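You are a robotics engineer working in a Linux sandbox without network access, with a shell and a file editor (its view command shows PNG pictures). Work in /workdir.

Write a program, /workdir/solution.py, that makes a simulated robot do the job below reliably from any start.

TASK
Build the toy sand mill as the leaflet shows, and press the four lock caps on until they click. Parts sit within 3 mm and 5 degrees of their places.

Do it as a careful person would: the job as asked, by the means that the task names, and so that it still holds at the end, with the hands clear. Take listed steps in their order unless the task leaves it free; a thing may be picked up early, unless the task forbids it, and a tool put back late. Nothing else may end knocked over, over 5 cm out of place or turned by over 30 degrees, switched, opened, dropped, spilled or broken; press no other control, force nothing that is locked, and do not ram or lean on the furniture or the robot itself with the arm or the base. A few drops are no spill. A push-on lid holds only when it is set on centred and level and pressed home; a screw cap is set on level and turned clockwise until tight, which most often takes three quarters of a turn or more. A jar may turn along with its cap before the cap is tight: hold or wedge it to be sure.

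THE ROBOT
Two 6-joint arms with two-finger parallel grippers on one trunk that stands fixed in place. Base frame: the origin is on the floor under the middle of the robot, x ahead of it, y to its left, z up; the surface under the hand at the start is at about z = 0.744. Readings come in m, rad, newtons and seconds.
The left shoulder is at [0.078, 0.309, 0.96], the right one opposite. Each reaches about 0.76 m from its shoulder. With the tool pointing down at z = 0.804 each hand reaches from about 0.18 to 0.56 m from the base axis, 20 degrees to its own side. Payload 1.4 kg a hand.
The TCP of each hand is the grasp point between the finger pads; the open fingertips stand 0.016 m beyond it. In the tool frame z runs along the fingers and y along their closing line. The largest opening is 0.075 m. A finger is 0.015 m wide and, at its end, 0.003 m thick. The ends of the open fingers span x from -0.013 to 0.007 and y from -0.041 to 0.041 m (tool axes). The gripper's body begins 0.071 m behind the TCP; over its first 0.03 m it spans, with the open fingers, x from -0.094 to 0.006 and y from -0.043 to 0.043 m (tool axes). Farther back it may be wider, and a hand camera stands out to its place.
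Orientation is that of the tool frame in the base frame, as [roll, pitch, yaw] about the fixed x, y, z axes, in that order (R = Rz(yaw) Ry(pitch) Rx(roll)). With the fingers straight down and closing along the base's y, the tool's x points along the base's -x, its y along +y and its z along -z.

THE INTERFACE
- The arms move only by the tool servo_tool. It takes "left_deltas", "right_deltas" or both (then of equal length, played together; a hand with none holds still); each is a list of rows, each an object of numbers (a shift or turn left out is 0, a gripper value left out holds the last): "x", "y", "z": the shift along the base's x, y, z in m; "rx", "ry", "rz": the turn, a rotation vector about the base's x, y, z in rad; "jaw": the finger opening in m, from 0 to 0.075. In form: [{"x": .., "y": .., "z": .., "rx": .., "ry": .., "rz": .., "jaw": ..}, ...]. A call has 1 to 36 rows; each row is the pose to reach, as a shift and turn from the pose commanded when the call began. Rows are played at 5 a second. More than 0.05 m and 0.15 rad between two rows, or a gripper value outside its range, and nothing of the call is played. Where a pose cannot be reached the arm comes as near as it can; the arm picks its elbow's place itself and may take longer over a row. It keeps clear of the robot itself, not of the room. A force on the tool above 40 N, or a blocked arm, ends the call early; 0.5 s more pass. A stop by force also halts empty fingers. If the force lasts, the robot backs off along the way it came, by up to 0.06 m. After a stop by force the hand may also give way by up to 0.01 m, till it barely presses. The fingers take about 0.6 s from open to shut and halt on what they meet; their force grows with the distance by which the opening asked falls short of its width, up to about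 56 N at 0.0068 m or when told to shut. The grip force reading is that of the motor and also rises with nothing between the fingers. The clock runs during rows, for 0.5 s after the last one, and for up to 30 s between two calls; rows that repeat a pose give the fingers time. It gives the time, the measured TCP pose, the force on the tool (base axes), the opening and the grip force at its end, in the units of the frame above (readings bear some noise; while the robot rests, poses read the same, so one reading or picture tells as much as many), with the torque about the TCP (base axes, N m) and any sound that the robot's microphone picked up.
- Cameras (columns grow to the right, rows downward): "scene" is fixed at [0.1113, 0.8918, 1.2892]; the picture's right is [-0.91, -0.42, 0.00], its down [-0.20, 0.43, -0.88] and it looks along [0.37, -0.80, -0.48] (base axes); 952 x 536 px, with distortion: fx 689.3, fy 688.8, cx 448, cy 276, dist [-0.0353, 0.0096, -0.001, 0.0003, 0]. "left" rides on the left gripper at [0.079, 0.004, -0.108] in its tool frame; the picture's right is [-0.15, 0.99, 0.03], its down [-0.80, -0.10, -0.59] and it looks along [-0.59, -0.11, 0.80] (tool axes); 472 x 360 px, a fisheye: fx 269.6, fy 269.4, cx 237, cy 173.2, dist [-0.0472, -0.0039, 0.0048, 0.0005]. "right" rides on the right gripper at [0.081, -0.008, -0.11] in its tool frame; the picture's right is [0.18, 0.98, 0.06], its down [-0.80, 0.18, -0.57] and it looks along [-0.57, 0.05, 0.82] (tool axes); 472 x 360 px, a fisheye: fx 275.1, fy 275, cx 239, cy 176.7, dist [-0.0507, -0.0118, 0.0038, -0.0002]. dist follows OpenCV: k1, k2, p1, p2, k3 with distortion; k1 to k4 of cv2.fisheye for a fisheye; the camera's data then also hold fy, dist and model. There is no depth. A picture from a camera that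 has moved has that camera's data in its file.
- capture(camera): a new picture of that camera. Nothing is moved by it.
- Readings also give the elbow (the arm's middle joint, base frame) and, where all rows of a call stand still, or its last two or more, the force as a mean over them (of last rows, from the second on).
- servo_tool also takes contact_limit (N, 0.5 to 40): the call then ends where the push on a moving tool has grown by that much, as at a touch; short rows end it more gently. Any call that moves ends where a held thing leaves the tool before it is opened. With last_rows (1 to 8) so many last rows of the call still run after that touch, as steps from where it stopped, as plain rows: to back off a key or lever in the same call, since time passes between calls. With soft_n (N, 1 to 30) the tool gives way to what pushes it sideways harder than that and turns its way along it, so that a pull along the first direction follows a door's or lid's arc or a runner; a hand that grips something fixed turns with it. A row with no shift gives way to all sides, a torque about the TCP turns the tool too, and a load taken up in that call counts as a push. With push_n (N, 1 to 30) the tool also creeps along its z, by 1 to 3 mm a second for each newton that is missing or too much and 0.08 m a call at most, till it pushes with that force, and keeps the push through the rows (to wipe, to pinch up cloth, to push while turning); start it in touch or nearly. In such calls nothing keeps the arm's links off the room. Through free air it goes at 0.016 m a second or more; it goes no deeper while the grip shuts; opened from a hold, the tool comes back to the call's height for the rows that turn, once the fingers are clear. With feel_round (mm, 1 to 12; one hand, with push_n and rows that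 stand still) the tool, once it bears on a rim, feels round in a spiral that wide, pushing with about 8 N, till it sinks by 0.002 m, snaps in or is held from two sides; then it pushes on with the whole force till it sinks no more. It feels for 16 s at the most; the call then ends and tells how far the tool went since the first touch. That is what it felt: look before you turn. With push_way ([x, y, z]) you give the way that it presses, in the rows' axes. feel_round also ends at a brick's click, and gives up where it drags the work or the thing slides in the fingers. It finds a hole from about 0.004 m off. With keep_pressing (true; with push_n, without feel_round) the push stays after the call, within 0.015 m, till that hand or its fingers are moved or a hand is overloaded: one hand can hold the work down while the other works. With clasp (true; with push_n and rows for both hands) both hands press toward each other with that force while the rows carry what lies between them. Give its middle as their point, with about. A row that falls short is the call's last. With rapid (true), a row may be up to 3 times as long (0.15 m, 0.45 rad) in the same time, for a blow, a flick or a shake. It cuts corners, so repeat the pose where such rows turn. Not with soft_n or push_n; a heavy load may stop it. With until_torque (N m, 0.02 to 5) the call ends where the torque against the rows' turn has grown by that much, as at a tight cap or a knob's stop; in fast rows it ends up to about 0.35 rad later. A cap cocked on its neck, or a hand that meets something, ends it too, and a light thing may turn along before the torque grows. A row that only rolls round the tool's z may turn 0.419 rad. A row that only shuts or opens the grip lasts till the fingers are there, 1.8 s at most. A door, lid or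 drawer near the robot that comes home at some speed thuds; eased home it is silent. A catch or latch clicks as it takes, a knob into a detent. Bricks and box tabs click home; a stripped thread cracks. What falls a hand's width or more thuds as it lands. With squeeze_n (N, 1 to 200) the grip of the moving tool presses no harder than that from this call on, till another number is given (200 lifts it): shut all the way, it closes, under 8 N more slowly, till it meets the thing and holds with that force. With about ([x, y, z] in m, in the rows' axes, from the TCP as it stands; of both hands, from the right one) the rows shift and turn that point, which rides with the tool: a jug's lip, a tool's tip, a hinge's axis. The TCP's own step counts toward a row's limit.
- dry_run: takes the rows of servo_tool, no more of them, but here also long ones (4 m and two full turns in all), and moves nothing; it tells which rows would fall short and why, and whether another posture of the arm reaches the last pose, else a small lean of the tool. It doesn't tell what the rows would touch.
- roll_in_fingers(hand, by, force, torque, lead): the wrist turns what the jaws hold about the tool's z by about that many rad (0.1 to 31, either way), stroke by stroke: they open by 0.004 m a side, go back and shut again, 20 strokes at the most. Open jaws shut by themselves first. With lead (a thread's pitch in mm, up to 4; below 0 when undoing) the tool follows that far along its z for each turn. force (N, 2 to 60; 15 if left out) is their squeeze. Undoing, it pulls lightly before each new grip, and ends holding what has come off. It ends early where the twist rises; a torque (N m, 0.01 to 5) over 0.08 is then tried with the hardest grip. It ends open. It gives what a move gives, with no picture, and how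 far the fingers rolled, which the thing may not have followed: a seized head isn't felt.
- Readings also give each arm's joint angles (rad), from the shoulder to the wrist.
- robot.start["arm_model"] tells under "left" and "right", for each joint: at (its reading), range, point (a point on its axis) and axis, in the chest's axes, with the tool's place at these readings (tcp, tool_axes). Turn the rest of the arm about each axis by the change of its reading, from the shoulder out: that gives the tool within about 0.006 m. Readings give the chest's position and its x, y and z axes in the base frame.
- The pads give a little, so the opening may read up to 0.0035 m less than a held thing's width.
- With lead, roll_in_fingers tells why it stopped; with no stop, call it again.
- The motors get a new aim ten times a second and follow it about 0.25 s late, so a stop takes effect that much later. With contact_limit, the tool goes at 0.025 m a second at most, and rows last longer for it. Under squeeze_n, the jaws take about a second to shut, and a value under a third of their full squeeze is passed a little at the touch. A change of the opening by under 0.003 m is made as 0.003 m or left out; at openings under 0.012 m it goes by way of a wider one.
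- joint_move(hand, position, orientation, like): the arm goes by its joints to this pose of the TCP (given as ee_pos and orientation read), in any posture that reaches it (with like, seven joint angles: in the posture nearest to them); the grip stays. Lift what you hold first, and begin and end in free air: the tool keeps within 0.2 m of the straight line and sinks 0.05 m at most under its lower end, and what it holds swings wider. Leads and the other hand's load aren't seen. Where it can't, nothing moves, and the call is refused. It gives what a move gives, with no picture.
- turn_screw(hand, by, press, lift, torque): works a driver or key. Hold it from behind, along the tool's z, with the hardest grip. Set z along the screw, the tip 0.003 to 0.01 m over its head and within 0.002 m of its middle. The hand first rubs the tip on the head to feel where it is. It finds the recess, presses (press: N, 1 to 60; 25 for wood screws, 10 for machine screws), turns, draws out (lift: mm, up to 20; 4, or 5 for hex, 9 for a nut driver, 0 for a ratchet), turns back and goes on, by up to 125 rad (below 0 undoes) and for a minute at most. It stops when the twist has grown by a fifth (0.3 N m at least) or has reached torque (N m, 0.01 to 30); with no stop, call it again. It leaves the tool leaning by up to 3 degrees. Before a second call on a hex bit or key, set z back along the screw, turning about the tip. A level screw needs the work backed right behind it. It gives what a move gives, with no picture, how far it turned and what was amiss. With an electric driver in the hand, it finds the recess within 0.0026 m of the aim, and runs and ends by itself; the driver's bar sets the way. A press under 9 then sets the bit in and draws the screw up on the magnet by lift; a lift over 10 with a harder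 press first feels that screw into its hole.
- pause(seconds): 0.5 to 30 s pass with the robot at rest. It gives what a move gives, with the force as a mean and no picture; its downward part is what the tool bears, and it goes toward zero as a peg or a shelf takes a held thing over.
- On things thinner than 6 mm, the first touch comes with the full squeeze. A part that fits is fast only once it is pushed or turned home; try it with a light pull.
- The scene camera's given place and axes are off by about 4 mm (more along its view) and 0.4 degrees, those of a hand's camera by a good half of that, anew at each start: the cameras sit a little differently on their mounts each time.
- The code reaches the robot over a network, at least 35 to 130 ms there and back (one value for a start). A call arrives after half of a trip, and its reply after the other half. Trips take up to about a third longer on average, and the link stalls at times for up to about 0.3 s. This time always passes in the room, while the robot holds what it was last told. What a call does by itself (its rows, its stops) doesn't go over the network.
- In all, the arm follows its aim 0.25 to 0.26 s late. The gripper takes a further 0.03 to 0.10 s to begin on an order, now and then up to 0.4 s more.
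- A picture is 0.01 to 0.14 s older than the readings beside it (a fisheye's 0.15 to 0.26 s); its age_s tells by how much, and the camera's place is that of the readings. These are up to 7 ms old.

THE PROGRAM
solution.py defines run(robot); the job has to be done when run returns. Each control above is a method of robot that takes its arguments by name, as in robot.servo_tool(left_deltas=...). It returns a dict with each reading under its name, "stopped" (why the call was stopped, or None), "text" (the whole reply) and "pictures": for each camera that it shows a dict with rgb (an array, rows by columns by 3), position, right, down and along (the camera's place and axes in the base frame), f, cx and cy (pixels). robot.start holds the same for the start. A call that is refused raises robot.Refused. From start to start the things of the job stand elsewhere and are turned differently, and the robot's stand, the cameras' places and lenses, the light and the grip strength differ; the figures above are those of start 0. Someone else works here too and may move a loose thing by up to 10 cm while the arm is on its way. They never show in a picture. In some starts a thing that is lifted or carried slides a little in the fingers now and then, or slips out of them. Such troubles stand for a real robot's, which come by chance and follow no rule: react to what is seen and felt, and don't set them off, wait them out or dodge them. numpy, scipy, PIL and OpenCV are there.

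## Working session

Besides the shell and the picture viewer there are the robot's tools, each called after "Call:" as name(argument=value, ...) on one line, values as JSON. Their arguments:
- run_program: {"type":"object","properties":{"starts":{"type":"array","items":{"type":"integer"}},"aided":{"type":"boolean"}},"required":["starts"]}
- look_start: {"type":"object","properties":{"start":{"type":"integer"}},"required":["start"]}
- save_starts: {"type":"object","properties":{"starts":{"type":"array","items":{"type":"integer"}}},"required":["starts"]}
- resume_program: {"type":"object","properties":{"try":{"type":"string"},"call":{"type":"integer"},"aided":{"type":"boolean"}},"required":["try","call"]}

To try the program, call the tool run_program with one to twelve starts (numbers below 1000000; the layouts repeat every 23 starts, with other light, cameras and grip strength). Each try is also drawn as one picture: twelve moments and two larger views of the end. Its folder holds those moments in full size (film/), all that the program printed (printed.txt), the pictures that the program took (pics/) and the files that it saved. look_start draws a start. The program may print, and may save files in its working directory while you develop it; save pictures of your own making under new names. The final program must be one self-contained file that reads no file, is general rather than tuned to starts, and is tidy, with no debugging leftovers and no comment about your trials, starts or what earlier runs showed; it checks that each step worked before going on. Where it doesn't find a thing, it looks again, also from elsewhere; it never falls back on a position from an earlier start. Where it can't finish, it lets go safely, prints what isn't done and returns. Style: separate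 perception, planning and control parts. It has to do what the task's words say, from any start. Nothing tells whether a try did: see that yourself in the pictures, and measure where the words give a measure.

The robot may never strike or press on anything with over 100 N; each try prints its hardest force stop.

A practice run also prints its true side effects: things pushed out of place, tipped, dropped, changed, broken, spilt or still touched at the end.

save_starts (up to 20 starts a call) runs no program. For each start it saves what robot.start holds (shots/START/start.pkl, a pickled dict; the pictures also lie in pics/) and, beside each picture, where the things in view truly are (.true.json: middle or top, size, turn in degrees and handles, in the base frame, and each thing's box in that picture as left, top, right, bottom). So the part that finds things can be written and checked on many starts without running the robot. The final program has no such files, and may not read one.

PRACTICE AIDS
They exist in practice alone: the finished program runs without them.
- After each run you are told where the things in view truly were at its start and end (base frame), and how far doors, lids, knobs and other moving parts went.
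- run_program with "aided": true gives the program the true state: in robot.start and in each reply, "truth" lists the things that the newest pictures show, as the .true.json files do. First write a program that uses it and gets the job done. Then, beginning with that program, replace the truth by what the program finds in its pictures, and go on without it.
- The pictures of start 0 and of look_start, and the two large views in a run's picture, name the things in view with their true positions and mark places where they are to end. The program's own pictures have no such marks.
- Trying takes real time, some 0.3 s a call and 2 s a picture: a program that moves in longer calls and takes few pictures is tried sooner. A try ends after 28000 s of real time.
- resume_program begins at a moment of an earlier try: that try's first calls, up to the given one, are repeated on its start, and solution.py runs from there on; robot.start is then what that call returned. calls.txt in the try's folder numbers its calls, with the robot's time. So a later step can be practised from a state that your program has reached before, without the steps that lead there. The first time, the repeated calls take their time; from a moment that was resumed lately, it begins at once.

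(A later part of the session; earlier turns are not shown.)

Call:
run_program(starts=[166,167,168,169,170,171,172,173,174,175,176,177])

```text
start 166: the program ran to its end; ended at 749 s after 432 calls; force stops 0; side effects: none; picture: runs/034_start166/film.png
truly, at the start (base frame, m): mill base middle [0.541, 0.117, 0.744], turned 89.0 degrees; short side frame middle [0.661, 0.148, 0.767], turned -107.0 degrees; short side frame middle [0.432, 0.454, 0.767], turned -158.0 degrees; big paddle wheel middle [0.341, -0.261, 0.766], turned -145.0 degrees; tall side frame middle [0.549, 0.328, 0.781], turned -113.0 degrees; tall side frame middle [0.593, 0.322, 0.781], turned -103.0 degrees; small paddle wheel middle [0.453, -0.292, 0.757], turned 50.0 degrees; top deck middle [0.343, 0.009, 0.742], turned -2.0 degrees; sand hopper middle [0.347, 0.349, 0.759], turned 25.0 degrees; hopper sieve middle [0.49, -0.137, 0.743], turned 171.0 degrees; lock cap middle [0.354, -0.183, 0.739], turned -3.0 degrees; lock cap middle [0.669, -0.158, 0.739], turned 148.0 degrees; lock cap middle [0.377, -0.098, 0.739], turned 43.0 degrees; lock cap middle [0.605, -0.166, 0.739], turned 77.0 degrees
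truly, at the end (base frame, m): mill base middle [0.478, 0.168, 0.744], turned 89.0 degrees; short side frame middle [0.514, 0.167, 0.778], turned -91.0 degrees; short side frame middle [0.443, 0.168, 0.778], turned 89.0 degrees; big paddle wheel middle [0.479, 0.168, 0.785], turned 89.0 degrees; tall side frame middle [0.443, 0.168, 0.85], turned -91.0 degrees; tall side frame middle [0.514, 0.167, 0.85], turned -91.0 degrees; small paddle wheel middle [0.477, 0.168, 0.853], turned -91.0 degrees; top deck middle [0.478, 0.167, 0.896], turned 89.0 degrees; sand hopper middle [0.479, 0.167, 0.92], turned -42.0 degrees; hopper sieve middle [0.478, 0.167, 0.952], turned -154.0 degrees; lock cap middle [0.514, 0.206, 0.9], turned 73.0 degrees; lock cap middle [0.442, 0.129, 0.9], turned 170.0 degrees; lock cap middle [0.444, 0.207, 0.9], turned 63.0 degrees; lock cap middle [0.513, 0.127, 0.9], turned 112.0 degrees
Setback: the mill base has moved
The sand mill is built, and all four caps clicked.

start 167: the program ran to its end; ended at 737 s after 416 calls; force stops 0; side effects: none; picture: runs/034_start167/film.png
truly, at the start (base frame, m): mill base middle [0.379, 0.051, 0.762], turned -69.0 degrees; short side frame middle [0.526, 0.27, 0.784], turned 114.0 degrees; short side frame middle [0.441, 0.329, 0.784], turned -109.0 degrees; big paddle wheel middle [0.23, 0.439, 0.784], turned 34.0 degrees; tall side frame middle [0.567, 0.418, 0.799], turned 38.0 degrees; tall side frame middle [0.38, 0.272, 0.799], turned 106.0 degrees; small paddle wheel middle [0.246, 0.329, 0.775], turned 99.0 degrees; top deck middle [0.556, 0.006, 0.76], turned 17.0 degrees; sand hopper middle [0.334, -0.116, 0.777], turned 128.0 degrees; hopper sieve middle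 [0.361, -0.355, 0.761], turned 140.0 degrees; lock cap middle [0.421, -0.087, 0.758], turned -34.0 degrees; lock cap middle [0.405, -0.159, 0.758], turned -109.0 degrees; lock cap middle [0.246, -0.083, 0.758], turned 165.0 degrees; lock cap middle [0.265, 0.014, 0.758], turned 178.0 degrees; leaflet middle [0.731, 0.15, 0.882], turned -85.0 degrees
truly, at the end (base frame, m): mill base middle [0.379, 0.051, 0.762], turned -69.0 degrees; short side frame middle [0.346, 0.038, 0.796], turned 111.0 degrees; short side frame middle [0.412, 0.063, 0.796], turned 111.0 degrees; big paddle wheel middle [0.38, 0.05, 0.803], turned -69.0 degrees; tall side frame middle [0.346, 0.038, 0.867], turned -69.0 degrees; tall side frame middle [0.412, 0.063, 0.867], turned 111.0 degrees; small paddle wheel middle [0.38, 0.05, 0.87], turned 111.0 degrees; top deck middle [0.379, 0.051, 0.912], turned 111.0 degrees; sand hopper middle [0.379, 0.05, 0.936], turned 142.0 degrees; hopper sieve middle [0.378, 0.05, 0.968], turned -108.0 degrees; lock cap middle [0.332, 0.074, 0.916], turned -83.0 degrees; lock cap middle [0.426, 0.027, 0.916], turned -90.0 degrees; lock cap middle [0.398, 0.1, 0.916], turned 171.0 degrees
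Setback: the big paddle wheel has moved
Setback: the lock cap isn't where it was
The sand mill is built, and all four caps clicked.

start 168: the program ran to its end; ended at 610 s after 374 calls; force stops 0; side effects: none; picture: runs/034_start168/film.png
truly, at the start (base frame, m): mill base middle [0.444, 0.314, 0.759], turned 161.0 degrees; short side frame middle [0.273, 0.261, 0.78], turned 122.0 degrees; short side frame middle [0.292, 0.773, 0.78], turned 163.0 degrees; big paddle wheel middle [0.411, 0.675, 0.78], turned -86.0 degrees; tall side frame middle [0.427, 0.547, 0.794], turned -88.0 degrees; tall side frame middle [0.536, 0.519, 0.794], turned -84.0 degrees; small paddle wheel middle [0.293, 0.499, 0.771], turned -139.0 degrees; top deck middle [0.579, 0.14, 0.757], turned -123.0 degrees; sand hopper middle [0.504, -0.026, 0.773], turned 154.0 degrees; hopper sieve middle [0.357, -0.174, 0.758], turned 83.0 degrees; lock cap middle [0.296, 0.158, 0.754], turned -130.0 degrees; lock cap middle [0.426, -0.054, 0.754], turned -96.0 degrees; lock cap middle [0.616, 0.015, 0.754], turned -8.0 degrees; lock cap middle [0.313, 0.058, 0.754], turned 99.0 degrees; leaflet middle [0.768, 0.366, 0.879], turned -86.0 degrees
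truly, at the end (base frame, m): mill base middle [0.445, 0.314, 0.759], turned 161.0 degrees; short side frame middle [0.433, 0.282, 0.791], turned 161.0 degrees; short side frame middle [0.455, 0.345, 0.791], turned 161.0 degrees; big paddle wheel middle [0.445, 0.314, 0.797], turned 161.0 degrees; tall side frame middle [0.433, 0.282, 0.859], turned 161.0 degrees; tall side frame middle [0.455, 0.345, 0.859], turned 161.0 degrees; small paddle wheel middle [0.445, 0.314, 0.862], turned 160.0 degrees; top deck middle [0.444, 0.314, 0.902], turned -19.0 degrees; sand hopper middle [0.444, 0.314, 0.924], turned -139.0 degrees; hopper sieve middle [0.444, 0.314, 0.955], turned 117.0 degrees; lock cap middle [0.42, 0.358, 0.906], turned -38.0 degrees; lock cap middle [0.491, 0.333, 0.906], turned 17.0 degrees; lock cap middle [0.397, 0.294, 0.906], turned 33.0 degrees; lock cap middle [0.468, 0.27, 0.906], turned 101.0 degrees
The sand mill is built, and all four caps clicked.

start 169: the program ran to its end; ended at 927 s after 482 calls; force stops 0; side effects: none; picture: runs/034_start169/film.png
truly, at the start (base frame, m): mill base middle [0.428, 0.09, 0.754], turned -2.0 degrees; short side frame middle [0.636, 0.181, 0.777], turned 100.0 degrees; short side frame middle [0.375, 0.262, 0.777], turned -66.0 degrees; big paddle wheel middle [0.745, -0.225, 0.776], turned 143.0 degrees; tall side frame middle [0.455, 0.246, 0.791], turned -86.0 degrees; tall side frame middle [0.317, 0.291, 0.791], turned 83.0 degrees; small paddle wheel middle [0.649, 0.004, 0.767], turned 94.0 degrees; top deck middle [0.542, -0.085, 0.752], turned 4.0 degrees; sand hopper middle [0.541, 0.401, 0.769], turned 125.0 degrees; hopper sieve middle [0.697, -0.37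, 0.753], turned 78.0 degrees; lock cap middle [0.456, -0.331, 0.75], turned 24.0 degrees; lock cap middle [0.409, -0.231, 0.75], turned -149.0 degrees; lock cap middle [0.398, -0.055, 0.75], turned -36.0 degrees; lock cap middle [0.4, -0.288, 0.75], turned -147.0 degrees
truly, at the end (base frame, m): mill base middle [0.428, 0.09, 0.754], turned -3.0 degrees; short side frame middle [0.427, 0.055, 0.788], turned 177.0 degrees; short side frame middle [0.43, 0.125, 0.788], turned -2.0 degrees; big paddle wheel middle [0.429, 0.09, 0.795], turned 178.0 degrees; tall side frame middle [0.43, 0.125, 0.86], turned -2.0 degrees; tall side frame middle [0.427, 0.055, 0.86], turned -3.0 degrees; small paddle wheel middle [0.429, 0.092, 0.862], turned 178.0 degrees; top deck middle [0.427, 0.09, 0.904], turned -2.0 degrees; sand hopper middle [0.428, 0.09, 0.928], turned 80.0 degrees; hopper sieve middle [0.428, 0.089, 0.96], turned 140.0 degrees; lock cap middle [0.466, 0.054, 0.908], turned 77.0 degrees; lock cap middle [0.388, 0.057, 0.908], turned -115.0 degrees; lock cap middle [0.391, 0.127, 0.908], turned 12.0 degrees; lock cap middle [0.468, 0.124, 0.908], turned -160.0 degrees
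Setback: the small paddle wheel isn't where it was
The sand mill is built, and all four caps clicked.

start 170: the program ran to its end; ended at 704 s after 412 calls; force stops 0; side effects: none; picture: runs/034_start170/film.png
truly, at the start (base frame, m): mill base middle [0.503, 0.052, 0.753], turned 11.0 degrees; short side frame middle [0.649, 0.346, 0.775], turned 77.0 degrees; short side frame middle [0.316, 0.229, 0.775], turned -105.0 degrees; big paddle wheel middle [0.363, -0.165, 0.774], turned 160.0 degrees; tall side frame middle [0.473, 0.321, 0.789], turned -89.0 degrees; tall side frame middle [0.6, 0.386, 0.789], turned 62.0 degrees; small paddle wheel middle [0.548, 0.579, 0.766], turned -178.0 degrees; top deck middle [0.57, -0.244, 0.751], turned -114.0 degrees; sand hopper middle [0.362, 0.531, 0.767], turned 175.0 degrees; hopper sieve middle [0.659, -0.032, 0.752], turned 72.0 degrees; lock cap middle [0.322, -0.264, 0.749], turned 164.0 degrees; lock cap middle [0.483, -0.135, 0.749], turned 13.0 degrees; lock cap middle [0.3, -0.026, 0.749], turned 9.0 degrees; lock cap middle [0.569, -0.158, 0.749], turned 37.0 degrees
truly, at the end (base frame, m): mill base middle [0.503, 0.053, 0.753], turned 12.0 degrees; short side frame middle [0.51, 0.019, 0.786], turned 12.0 degrees; short side frame middle [0.496, 0.086, 0.786], turned -168.0 degrees; big paddle wheel middle [0.503, 0.053, 0.792], turned -168.0 degrees; tall side frame middle [0.495, 0.086, 0.855], turned -169.0 degrees; tall side frame middle [0.51, 0.019, 0.855], turned 12.0 degrees; small paddle wheel middle [0.503, 0.053, 0.858], turned -168.0 degrees; top deck middle [0.502, 0.053, 0.899], turned -169.0 degrees; sand hopper middle [0.502, 0.053, 0.922],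 turned 107.0 degrees; hopper sieve middle [0.502, 0.052, 0.953], turned 91.0 degrees; lock cap middle [0.458, 0.079, 0.902], turned -169.0 degrees; lock cap middle [0.547, 0.027, 0.902], turned 20.0 degrees; lock cap middle [0.533, 0.094, 0.902], turned 85.0 degrees; lock cap middle [0.473, 0.012, 0.902], turned 38.0 degrees
The sand mill is built, and all four caps clicked.

start 171: the program ran to its end; ended at 715 s after 409 calls; force stops 0; side effects: none; picture: runs/034_start171/film.png
truly, at the start (base frame, m): mill base middle [0.504, 0.019, 0.753], turned -18.0 degrees; short side frame middle [0.5, 0.254, 0.776], turned 91.0 degrees; short side frame middle [0.645, 0.191, 0.776], turned 76.0 degrees; big paddle wheel middle [0.372, 0.337, 0.775], turned 141.0 degrees; tall side frame middle [0.576, 0.432, 0.79], turned 74.0 degrees; tall side frame middle [0.591, 0.272, 0.79], turned -72.0 degrees; small paddle wheel middle [0.433, -0.342, 0.766], turned 67.0 degrees; top deck middle [0.573, -0.141, 0.751], turned -94.0 degrees; sand hopper middle [0.366, -0.27, 0.768], turned -1.0 degrees; hopper sieve middle [0.341, 0.002, 0.752], turned -56.0 degrees; lock cap middle [0.253, -0.341, 0.749], turned 94.0 degrees; lock cap middle [0.529, -0.307, 0.749], turned 13.0 degrees; lock cap middle [0.4, 0.188, 0.749], turned -124.0 degrees; lock cap middle [0.341, -0.155, 0.749], turned 119.0 degrees
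truly, at the end (base frame, m): mill base middle [0.503, 0.019, 0.753], turned -17.0 degrees; short side frame middle [0.493, -0.014, 0.787], turned 163.0 degrees; short side frame middle [0.513, 0.053, 0.787], turned -17.0 degrees; big paddle wheel middle [0.504, 0.02, 0.794], turned 163.0 degrees; tall side frame middle [0.493, -0.014, 0.858], turned -17.0 degrees; tall side frame middle [0.513, 0.053, 0.858], turned -17.0 degrees; small paddle wheel middle [0.504, 0.02, 0.861], turned -17.0 degrees; top deck middle [0.503, 0.02, 0.903], turned -17.0 degrees; sand hopper middle [0.503, 0.02, 0.926], turned -27.0 degrees; hopper sieve middle [0.504, 0.02, 0.958], turned -40.0 degrees; lock cap middle [0.456, -0.002, 0.906], turned -134.0 degrees; lock cap middle [0.53, -0.025, 0.906], turned 24.0 degrees; lock cap middle [0.476, 0.064, 0.906], turned -127.0 degrees; lock cap middle [0.55, 0.042, 0.906], turned 166.0 degrees
The sand mill is built, and all four caps clicked.

start 172: the program ran to its end; ended at 734 s after 458 calls; force stops 0; side effects: none; picture: runs/034_start172/film.png
truly, at the start (base frame, m): mill base middle [0.573, -0.35, 0.747], turned 10.0 degrees; short side frame middle [0.704, -0.172, 0.769], turned 57.0 degrees; short side frame middle [0.816, -0.24, 0.769], turned -115.0 degrees; big paddle wheel middle [0.743, -0.038, 0.769], turned -169.0 degrees; tall side frame middle [0.482, -0.071, 0.784], turned -1.0 degrees; tall side frame middle [0.657, -0.143, 0.784], turned 53.0 degrees; small paddle wheel middle [0.407, -0.723, 0.76], turned 30.0 degrees; top deck middle [0.465, -0.519, 0.745], turned 108.0 degrees; sand hopper middle [0.35, -0.355, 0.762], turned -115.0 degrees; hopper sieve middle [0.297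, -0.49, 0.746], turned -14.0 degrees; lock cap middle [0.469, -0.173, 0.743], turned 92.0 degrees; lock cap middle [0.374, -0.633, 0.743], turned 107.0 degrees; lock cap middle [0.326, -0.201, 0.743], turned 1.0 degrees; lock cap middle [0.417, -0.303, 0.743], turned -138.0 degrees
truly, at the end (base frame, m): mill base middle [0.572, -0.349, 0.747], turned 10.0 degrees; short side frame middle [0.566, -0.315, 0.781], turned 10.0 degrees; short side frame middle [0.578, -0.384, 0.781], turned -170.0 degrees; big paddle wheel middle [0.573, -0.349, 0.787], turned -170.0 degrees; tall side frame middle [0.566, -0.315, 0.851], turned 10.0 degrees; tall side frame middle [0.578, -0.384, 0.851], turned 10.0 degrees; small paddle wheel middle [0.573, -0.349, 0.854], turned 10.0 degrees; top deck middle [0.572, -0.349, 0.895], turned -170.0 degrees; sand hopper middle [0.572, -0.349, 0.919], turned -42.0 degrees; hopper sieve middle [0.572, -0.349, 0.95], turned -71.0 degrees; lock cap middle [0.604, -0.309, 0.899], turned 88.0 degrees; lock cap middle [0.616, -0.377, 0.899], turned 153.0 degrees; lock cap middle [0.528, -0.322, 0.899], turned -128.0 degrees; lock cap middle [0.54, -0.39, 0.899], turned -131.0 degrees
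The sand mill is built, and all four caps clicked.

start 173: the program ran to its end; ended at 762 s after 407 calls; force stops 0; side effects: none; picture: runs/034_start173/film.png
truly, at the start (base frame, m): mill base middle [0.381, 0.071, 0.752], turned -166.0 degrees; short side frame middle [0.597, 0.304, 0.775], turned -84.0 degrees; short side frame middle [0.441, 0.301, 0.775], turned 90.0 degrees; big paddle wheel middle [0.603, -0.207, 0.774], turned 140.0 degrees; tall side frame middle [0.54, 0.222, 0.79], turned -169.0 degrees; tall side frame middle [0.543, 0.386, 0.79], turned 108.0 degrees; small paddle wheel middle [0.3, -0.165, 0.765], turned 34.0 degrees; top deck middle [0.429, -0.097, 0.75], turned -178.0 degrees; sand hopper middle [0.351, 0.354, 0.767], turned -125.0 degrees; hopper sieve middle [0.395, -0.276, 0.751], turned -85.0 degrees; lock cap middle [0.445, -0.219, 0.748], turned 146.0 degrees; lock cap middle [0.241, -0.241, 0.748], turned -35.0 degrees; lock cap middle [0.303, -0.245, 0.748], turned 133.0 degrees; lock cap middle [0.55, 0.013, 0.748], turned 34.0 degrees
truly, at the end (base frame, m): mill base middle [0.382, 0.071, 0.752], turned -165.0 degrees; short side frame middle [0.392, 0.037, 0.787], turned -165.0 degrees; short side frame middle [0.374, 0.106, 0.787], turned 15.0 degrees; big paddle wheel middle [0.383, 0.072, 0.793], turned -166.0 degrees; tall side frame middle [0.374, 0.106, 0.859], turned -165.0 degrees; tall side frame middle [0.392, 0.037, 0.859], turned -165.0 degrees; small paddle wheel middle [0.383, 0.072, 0.862], turned 15.0 degrees; top deck middle [0.383, 0.072, 0.905], turned -165.0 degrees; sand hopper middle [0.383, 0.072, 0.928], turned -152.0 degrees; hopper sieve middle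 [0.383, 0.072, 0.961], turned 15.0 degrees; lock cap middle [0.354, 0.027, 0.908], turned 161.0 degrees; lock cap middle [0.412, 0.116, 0.908], turned 64.0 degrees; lock cap middle [0.336, 0.096, 0.908], turned -72.0 degrees; lock cap middle [0.43, 0.047, 0.908], turned 17.0 degrees
Setback: the hopper sieve doesn't seem to sit right
The sand mill is built, and all four caps clicked.

start 174: the program ran to its end; ended at 591 s after 351 calls; force stops 0; side effects: none; picture: runs/034_start174/film.png
truly, at the start (base frame, m): mill base middle [0.497, 0.311, 0.761], turned -174.0 degrees; short side frame middle [0.336, 0.638, 0.783], turned 11.0 degrees; short side frame middle [0.347, 0.741, 0.783], turned 144.0 degrees; big paddle wheel middle [0.513, -0.019, 0.782], turned 112.0 degrees; tall side frame middle [0.46, 0.465, 0.797], turned -103.0 degrees; tall side frame middle [0.564, 0.501, 0.797], turned -91.0 degrees; small paddle wheel middle [0.313, 0.161, 0.773], turned -15.0 degrees; top deck middle [0.502, 0.143, 0.759], turned 2.0 degrees; sand hopper middle [0.309, 0.353, 0.775], turned -163.0 degrees; hopper sieve middle [0.315, -0.033, 0.76], turned -140.0 degrees; lock cap middle [0.264, -0.156, 0.756], turned 153.0 degrees; lock cap middle [0.34, 0.261, 0.756], turned 12.0 degrees; lock cap middle [0.265, 0.085, 0.756], turned -75.0 degrees; lock cap middle [0.213, 0.102, 0.756], turned -137.0 degrees
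truly, at the end (base frame, m): mill base middle [0.497, 0.311, 0.761], turned -173.0 degrees; short side frame middle [0.493, 0.345, 0.794], turned 7.0 degrees; short side frame middle [0.5, 0.277, 0.794], turned 7.0 degrees; big paddle wheel middle [0.497, 0.311, 0.8], turned -174.0 degrees; tall side frame middle [0.493, 0.345, 0.863], turned -173.0 degrees; tall side frame middle [0.501, 0.277, 0.863], turned -173.0 degrees; small paddle wheel middle [0.497, 0.311, 0.866], turned 6.0 degrees; top deck middle [0.497, 0.311, 0.907], turned 6.0 degrees; sand hopper middle [0.497, 0.311, 0.93], turned -117.0 degrees; hopper sieve middle [0.497, 0.31, 0.962], turned -99.0 degrees; lock cap middle [0.531, 0.349, 0.911], turned -129.0 degrees; lock cap middle [0.463, 0.273, 0.911], turned -17.0 degrees; lock cap middle [0.538, 0.281, 0.911], turned 23.0 degrees; lock cap middle [0.455, 0.341, 0.911], turned -5.0 degrees
The sand mill is built, and all four caps clicked.

start 175: the program ran to its end; ended at 739 s after 446 calls; force stops 0; side effects: none; picture: runs/034_start175/film.png
truly, at the start (base frame, m): mill base middle [0.545, 0.19, 0.758], turned -71.0 degrees; short side frame middle [0.656, 0.414, 0.781], turned -74.0 degrees; short side frame middle [0.536, 0.415, 0.781], turned -111.0 degrees; big paddle wheel middle [0.408, 0.533, 0.781], turned -150.0 degrees; tall side frame middle [0.663, 0.249, 0.796], turned 129.0 degrees; tall side frame middle [0.551, 0.58, 0.796], turned 135.0 degrees; small paddle wheel middle [0.386, 0.287, 0.772], turned 56.0 degrees; top deck middle [0.668, 0.049, 0.756], turned -71.0 degrees; sand hopper middle [0.663, -0.16, 0.773], turned -165.0 degrees; hopper sieve middle [0.555, -0.241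, 0.757], turned -37.0 degrees; lock cap middle [0.344, 0.161, 0.754], turned 14.0 degrees; lock cap middle [0.494, 0.045, 0.754], turned 125.0 degrees; lock cap middle [0.44, 0.135, 0.754], turned 78.0 degrees; lock cap middle [0.408, -0.02, 0.754], turned -135.0 degrees
truly, at the end (base frame, m): mill base middle [0.545, 0.19, 0.758], turned -71.0 degrees; short side frame middle [0.579, 0.202, 0.793], turned -71.0 degrees; short side frame middle [0.511, 0.179, 0.793], turned 109.0 degrees; big paddle wheel middle [0.546, 0.19, 0.8], turned 109.0 degrees; tall side frame middle [0.58, 0.202, 0.866], turned 109.0 degrees; tall side frame middle [0.512, 0.179, 0.866], turned 109.0 degrees; small paddle wheel middle [0.546, 0.191, 0.869], turned -71.0 degrees; top deck middle [0.546, 0.19, 0.912], turned -71.0 degrees; sand hopper middle [0.547, 0.19, 0.936], turned -119.0 degrees; hopper sieve middle [0.546, 0.191, 0.969], turned 17.0 degrees; lock cap middle [0.525, 0.141, 0.916], turned 9.0 degrees; lock cap middle [0.499, 0.217, 0.916], turned 172.0 degrees; lock cap middle [0.593, 0.165, 0.916], turned 133.0 degrees
The sand mill is built, and all four caps clicked.

start 176: the program ran to its end; ended at 753 s after 434 calls; force stops 0; side effects: none; picture: runs/034_start176/film.png
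truly, at the start (base frame, m): mill base middle [0.488, 0.048, 0.746], turned 157.0 degrees; short side frame middle [0.709, 0.362, 0.768], turned -28.0 degrees; short side frame middle [0.626, 0.188, 0.768], turned -98.0 degrees; big paddle wheel middle [0.549, 0.356, 0.768], turned 54.0 degrees; tall side frame middle [0.492, 0.249, 0.783], turned -95.0 degrees; tall side frame middle [0.755, 0.263, 0.783], turned 150.0 degrees; small paddle wheel middle [0.369, -0.197, 0.759], turned -108.0 degrees; top deck middle [0.559, -0.164, 0.745], turned 122.0 degrees; sand hopper middle [0.723, -0.388, 0.761], turned -144.0 degrees; hopper sieve middle [0.488, -0.367, 0.745], turned 38.0 degrees; lock cap middle [0.693, -0.3, 0.742], turned 155.0 degrees; lock cap middle [0.461, 0.173, 0.742], turned -131.0 degrees; lock cap middle [0.68, 0.072, 0.742], turned 60.0 degrees; lock cap middle [0.397, -0.034, 0.742], turned 118.0 degrees
truly, at the end (base frame, m): mill base middle [0.488, 0.048, 0.746], turned 157.0 degrees; short side frame middle [0.501, 0.079, 0.78], turned -23.0 degrees; short side frame middle [0.475, 0.016, 0.78], turned 157.0 degrees; big paddle wheel middle [0.488, 0.047, 0.786], turned -23.0 degrees; tall side frame middle [0.475, 0.016, 0.849], turned -23.0 degrees; tall side frame middle [0.501, 0.079, 0.849], turned 157.0 degrees; small paddle wheel middle [0.488, 0.048, 0.851], turned -23.0 degrees; top deck middle [0.488, 0.047, 0.892], turned 157.0 degrees; sand hopper middle [0.488, 0.047, 0.915], turned -117.0 degrees; hopper sieve middle [0.488, 0.047, 0.947], turned 83.0 degrees; lock cap middle [0.536, 0.064, 0.896], turned -168.0 degrees; lock cap middle [0.466, 0.094, 0.896], turned -157.0 degrees; lock cap middle [0.44, 0.031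, 0.896], turned 140.0 degrees
The sand mill is built, and all four caps clicked.

start 177: the program ran to its end; ended at 1125 s after 657 calls; force stops 0; side effects: none; picture: runs/034_start177/film.png
truly, at the start (base frame, m): mill base middle [0.59, -0.016, 0.743], turned -114.0 degrees; short side frame middle [0.439, 0.279, 0.764], turned 5.0 degrees; short side frame middle [0.473, 0.179, 0.764], turned 105.0 degrees; big paddle wheel middle [0.421, -0.126, 0.764], turned 122.0 degrees; tall side frame middle [0.558, 0.363, 0.778], turned 5.0 degrees; tall side frame middle [0.536, 0.202, 0.778], turned -75.0 degrees; small paddle wheel middle [0.443, 0.387, 0.755], turned 113.0 degrees; top deck middle [0.786, -0.198, 0.741], turned 108.0 degrees; sand hopper middle [0.627, -0.297, 0.757], turned 162.0 degrees; hopper sieve middle [0.381, -0.312, 0.742], turned 173.0 degrees; lock cap middle [0.47, -0.193, 0.739], turned -55.0 degrees; lock cap middle [0.622, -0.181, 0.739], turned 30.0 degrees; lock cap middle [0.447, -0.265, 0.739], turned 43.0 degrees; lock cap middle [0.563, -0.337, 0.739], turned -135.0 degrees
truly, at the end (base frame, m): mill base middle [0.562, -0.026, 0.743], turned -130.0 degrees; short side frame middle [0.588, -0.048, 0.775], turned 50.0 degrees; short side frame middle [0.536, -0.005, 0.775], turned -130.0 degrees; big paddle wheel middle [0.563, -0.027, 0.782], turned -130.0 degrees; tall side frame middle [0.588, -0.048, 0.844], turned -130.0 degrees; tall side frame middle [0.536, -0.005, 0.844], turned -130.0 degrees; small paddle wheel middle [0.562, -0.027, 0.846], turned -130.0 degrees; top deck middle [0.562, -0.026, 0.887], turned 50.0 degrees; sand hopper middle [0.562, -0.026, 0.909],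 turned -172.0 degrees; hopper sieve middle [0.562, -0.026, 0.94], turned 142.0 degrees; lock cap middle [0.512, -0.034, 0.89], turned -23.0 degrees; lock cap middle [0.612, -0.019, 0.89], turned 40.0 degrees; lock cap middle [0.564, -0.076, 0.89], turned 63.0 degrees; lock cap middle [0.56, 0.024, 0.89], turned -69.0 degrees
Setback: the lock cap isn't where it was
The sand mill is built, and all four caps clicked.
May not sit exactly in place: sand hopper
```

```bash
cd /workdir && cat endpics.py; ls runs/034_start167 runs/034_start167/film; ls runs/034_start167/pics | tail -8; python3 endpics.py 034_start167 034_start175 034_start176 034_start177
```

```text
import sys,glob,cv2,numpy as np
rows=[]
for a in sys.argv[1:]:
    d=glob.glob('runs/'+a)[0]
    fs=sorted([f for f in glob.glob(d+'/pics/*.png') if 'scene' not in f],key=lambda f:int(f.split('/')[-1].split('_')[0]))[-2:]
    ims=[cv2.imread(f) for f in fs]
    for im,f in zip(ims,fs): cv2.putText(im,f[5:],(30,20),0,.45,(0,255,255),1)
    while len(ims)<2: ims.append(np.zeros((360,472,3),np.uint8))
    rows.append(np.vstack(ims))
cv2.imwrite('v/ends.jpg',np.hstack(rows))
runs/034_start167:
calls.txt
film
film.png
pics
printed.txt
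solution.py

runs/034_start167/film:
00_0s.png
01_100s.png
02_192s.png
03_331s.png
04_389s.png
05_468s.png
06_527s.png
07_574s.png
08_616s.png
09_661s.png
10_685s.png
11_737s.png
432_left.json
432_left.png
433_scene.json
433_scene.png
438_right.json
438_right.png
439_scene.json
439_scene.png
```

View /workdir/v/ends.jpg

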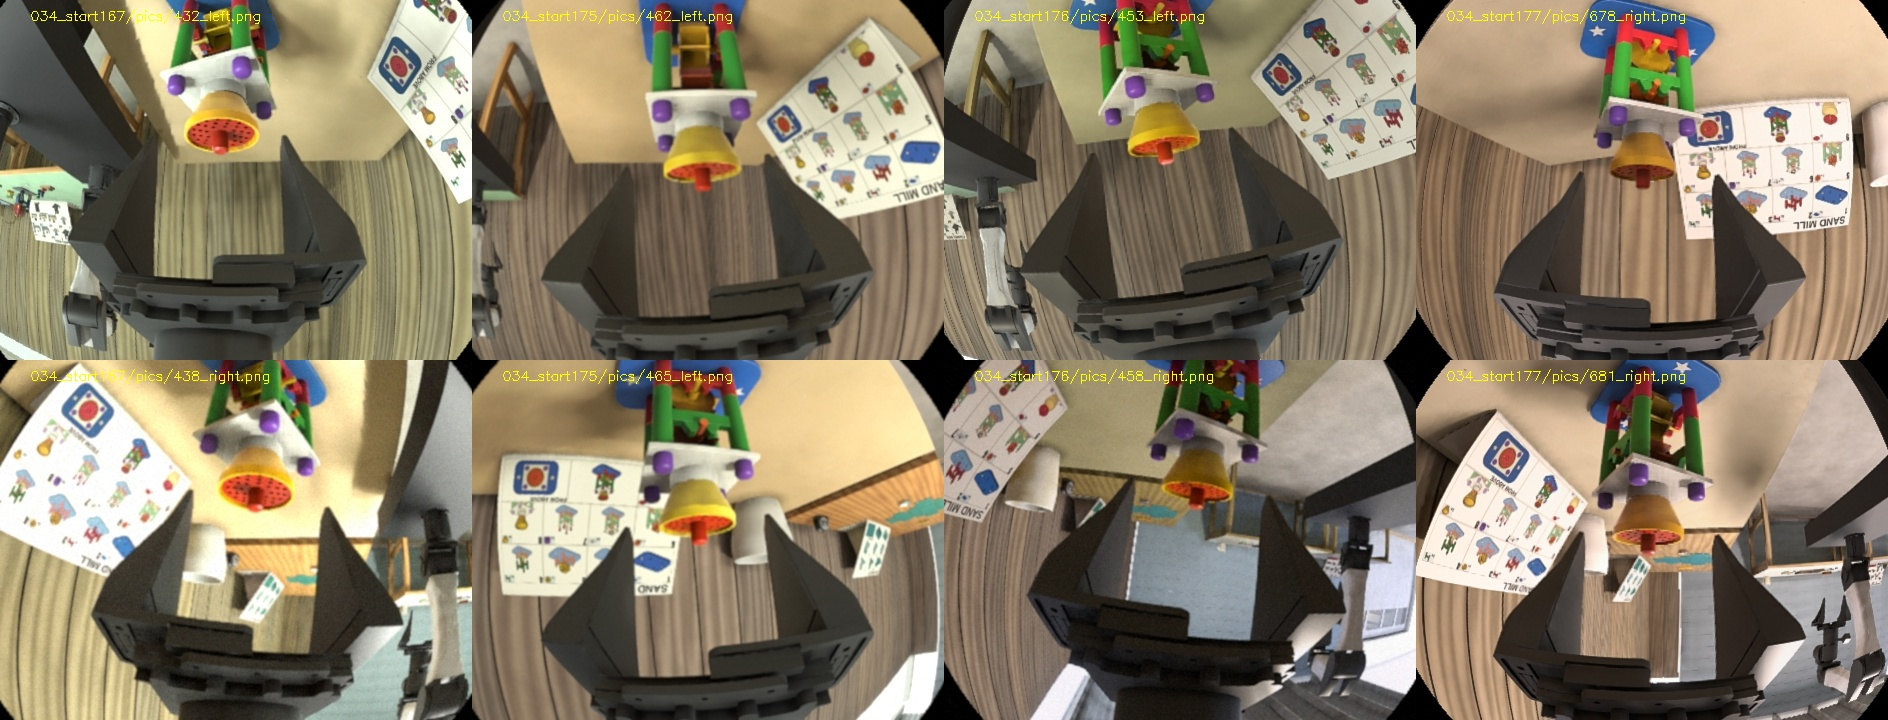

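```bash
cd /workdir && head -c 900 runs/034_start166/calls.txt; echo; grep -il "thud\|left the tool" runs/034_*/calls.txt; grep -c . runs/034_start166/calls.txt; ls runs/034_start166/pics | wc -l
```

```text
1 7.4 s servo_tool
2 10.8 s servo_tool
3 10.9 s capture
4 14.7 s servo_tool
5 14.8 s capture
6 17.8 s servo_tool
7 17.8 s capture
8 21.2 s servo_tool
9 21.3 s capture
10 25.0 s servo_tool
11 25.0 s capture
12 30.6 s servo_tool
13 38.0 s servo_tool
14 38.1 s capture
15 41.9 s servo_tool
16 42.0 s capture
17 45.0 s servo_tool
18 45.0 s capture
19 48.4 s servo_tool
20 48.5 s capture
21 52.1 s servo_tool
22 52.1 s capture
23 57.7 s servo_tool
24 57.8 s capture
25 95.5 s servo_tool
26 97.1 s servo_tool
27 97.2 s capture
28 107.0 s servo_tool
29 107.0 s capture
30 109.7 s servo_tool
31 109.7 s capture
32 111.4 s servo_tool
33 112.8 s servo_tool
34 114.4 s servo_tool
35 116.4 s servo_tool
36 116.4 s capture
37 116.5 s capture
38 123.2 s servo_tool
39 123.2 s capture
40 123.3 s capture
41 125.3 s servo_tool
42 126.6 s servo_tool
43 126.7 s capture
44 126.8 s capture
45 128.9 s servo_tool
46 130.
432
362
```

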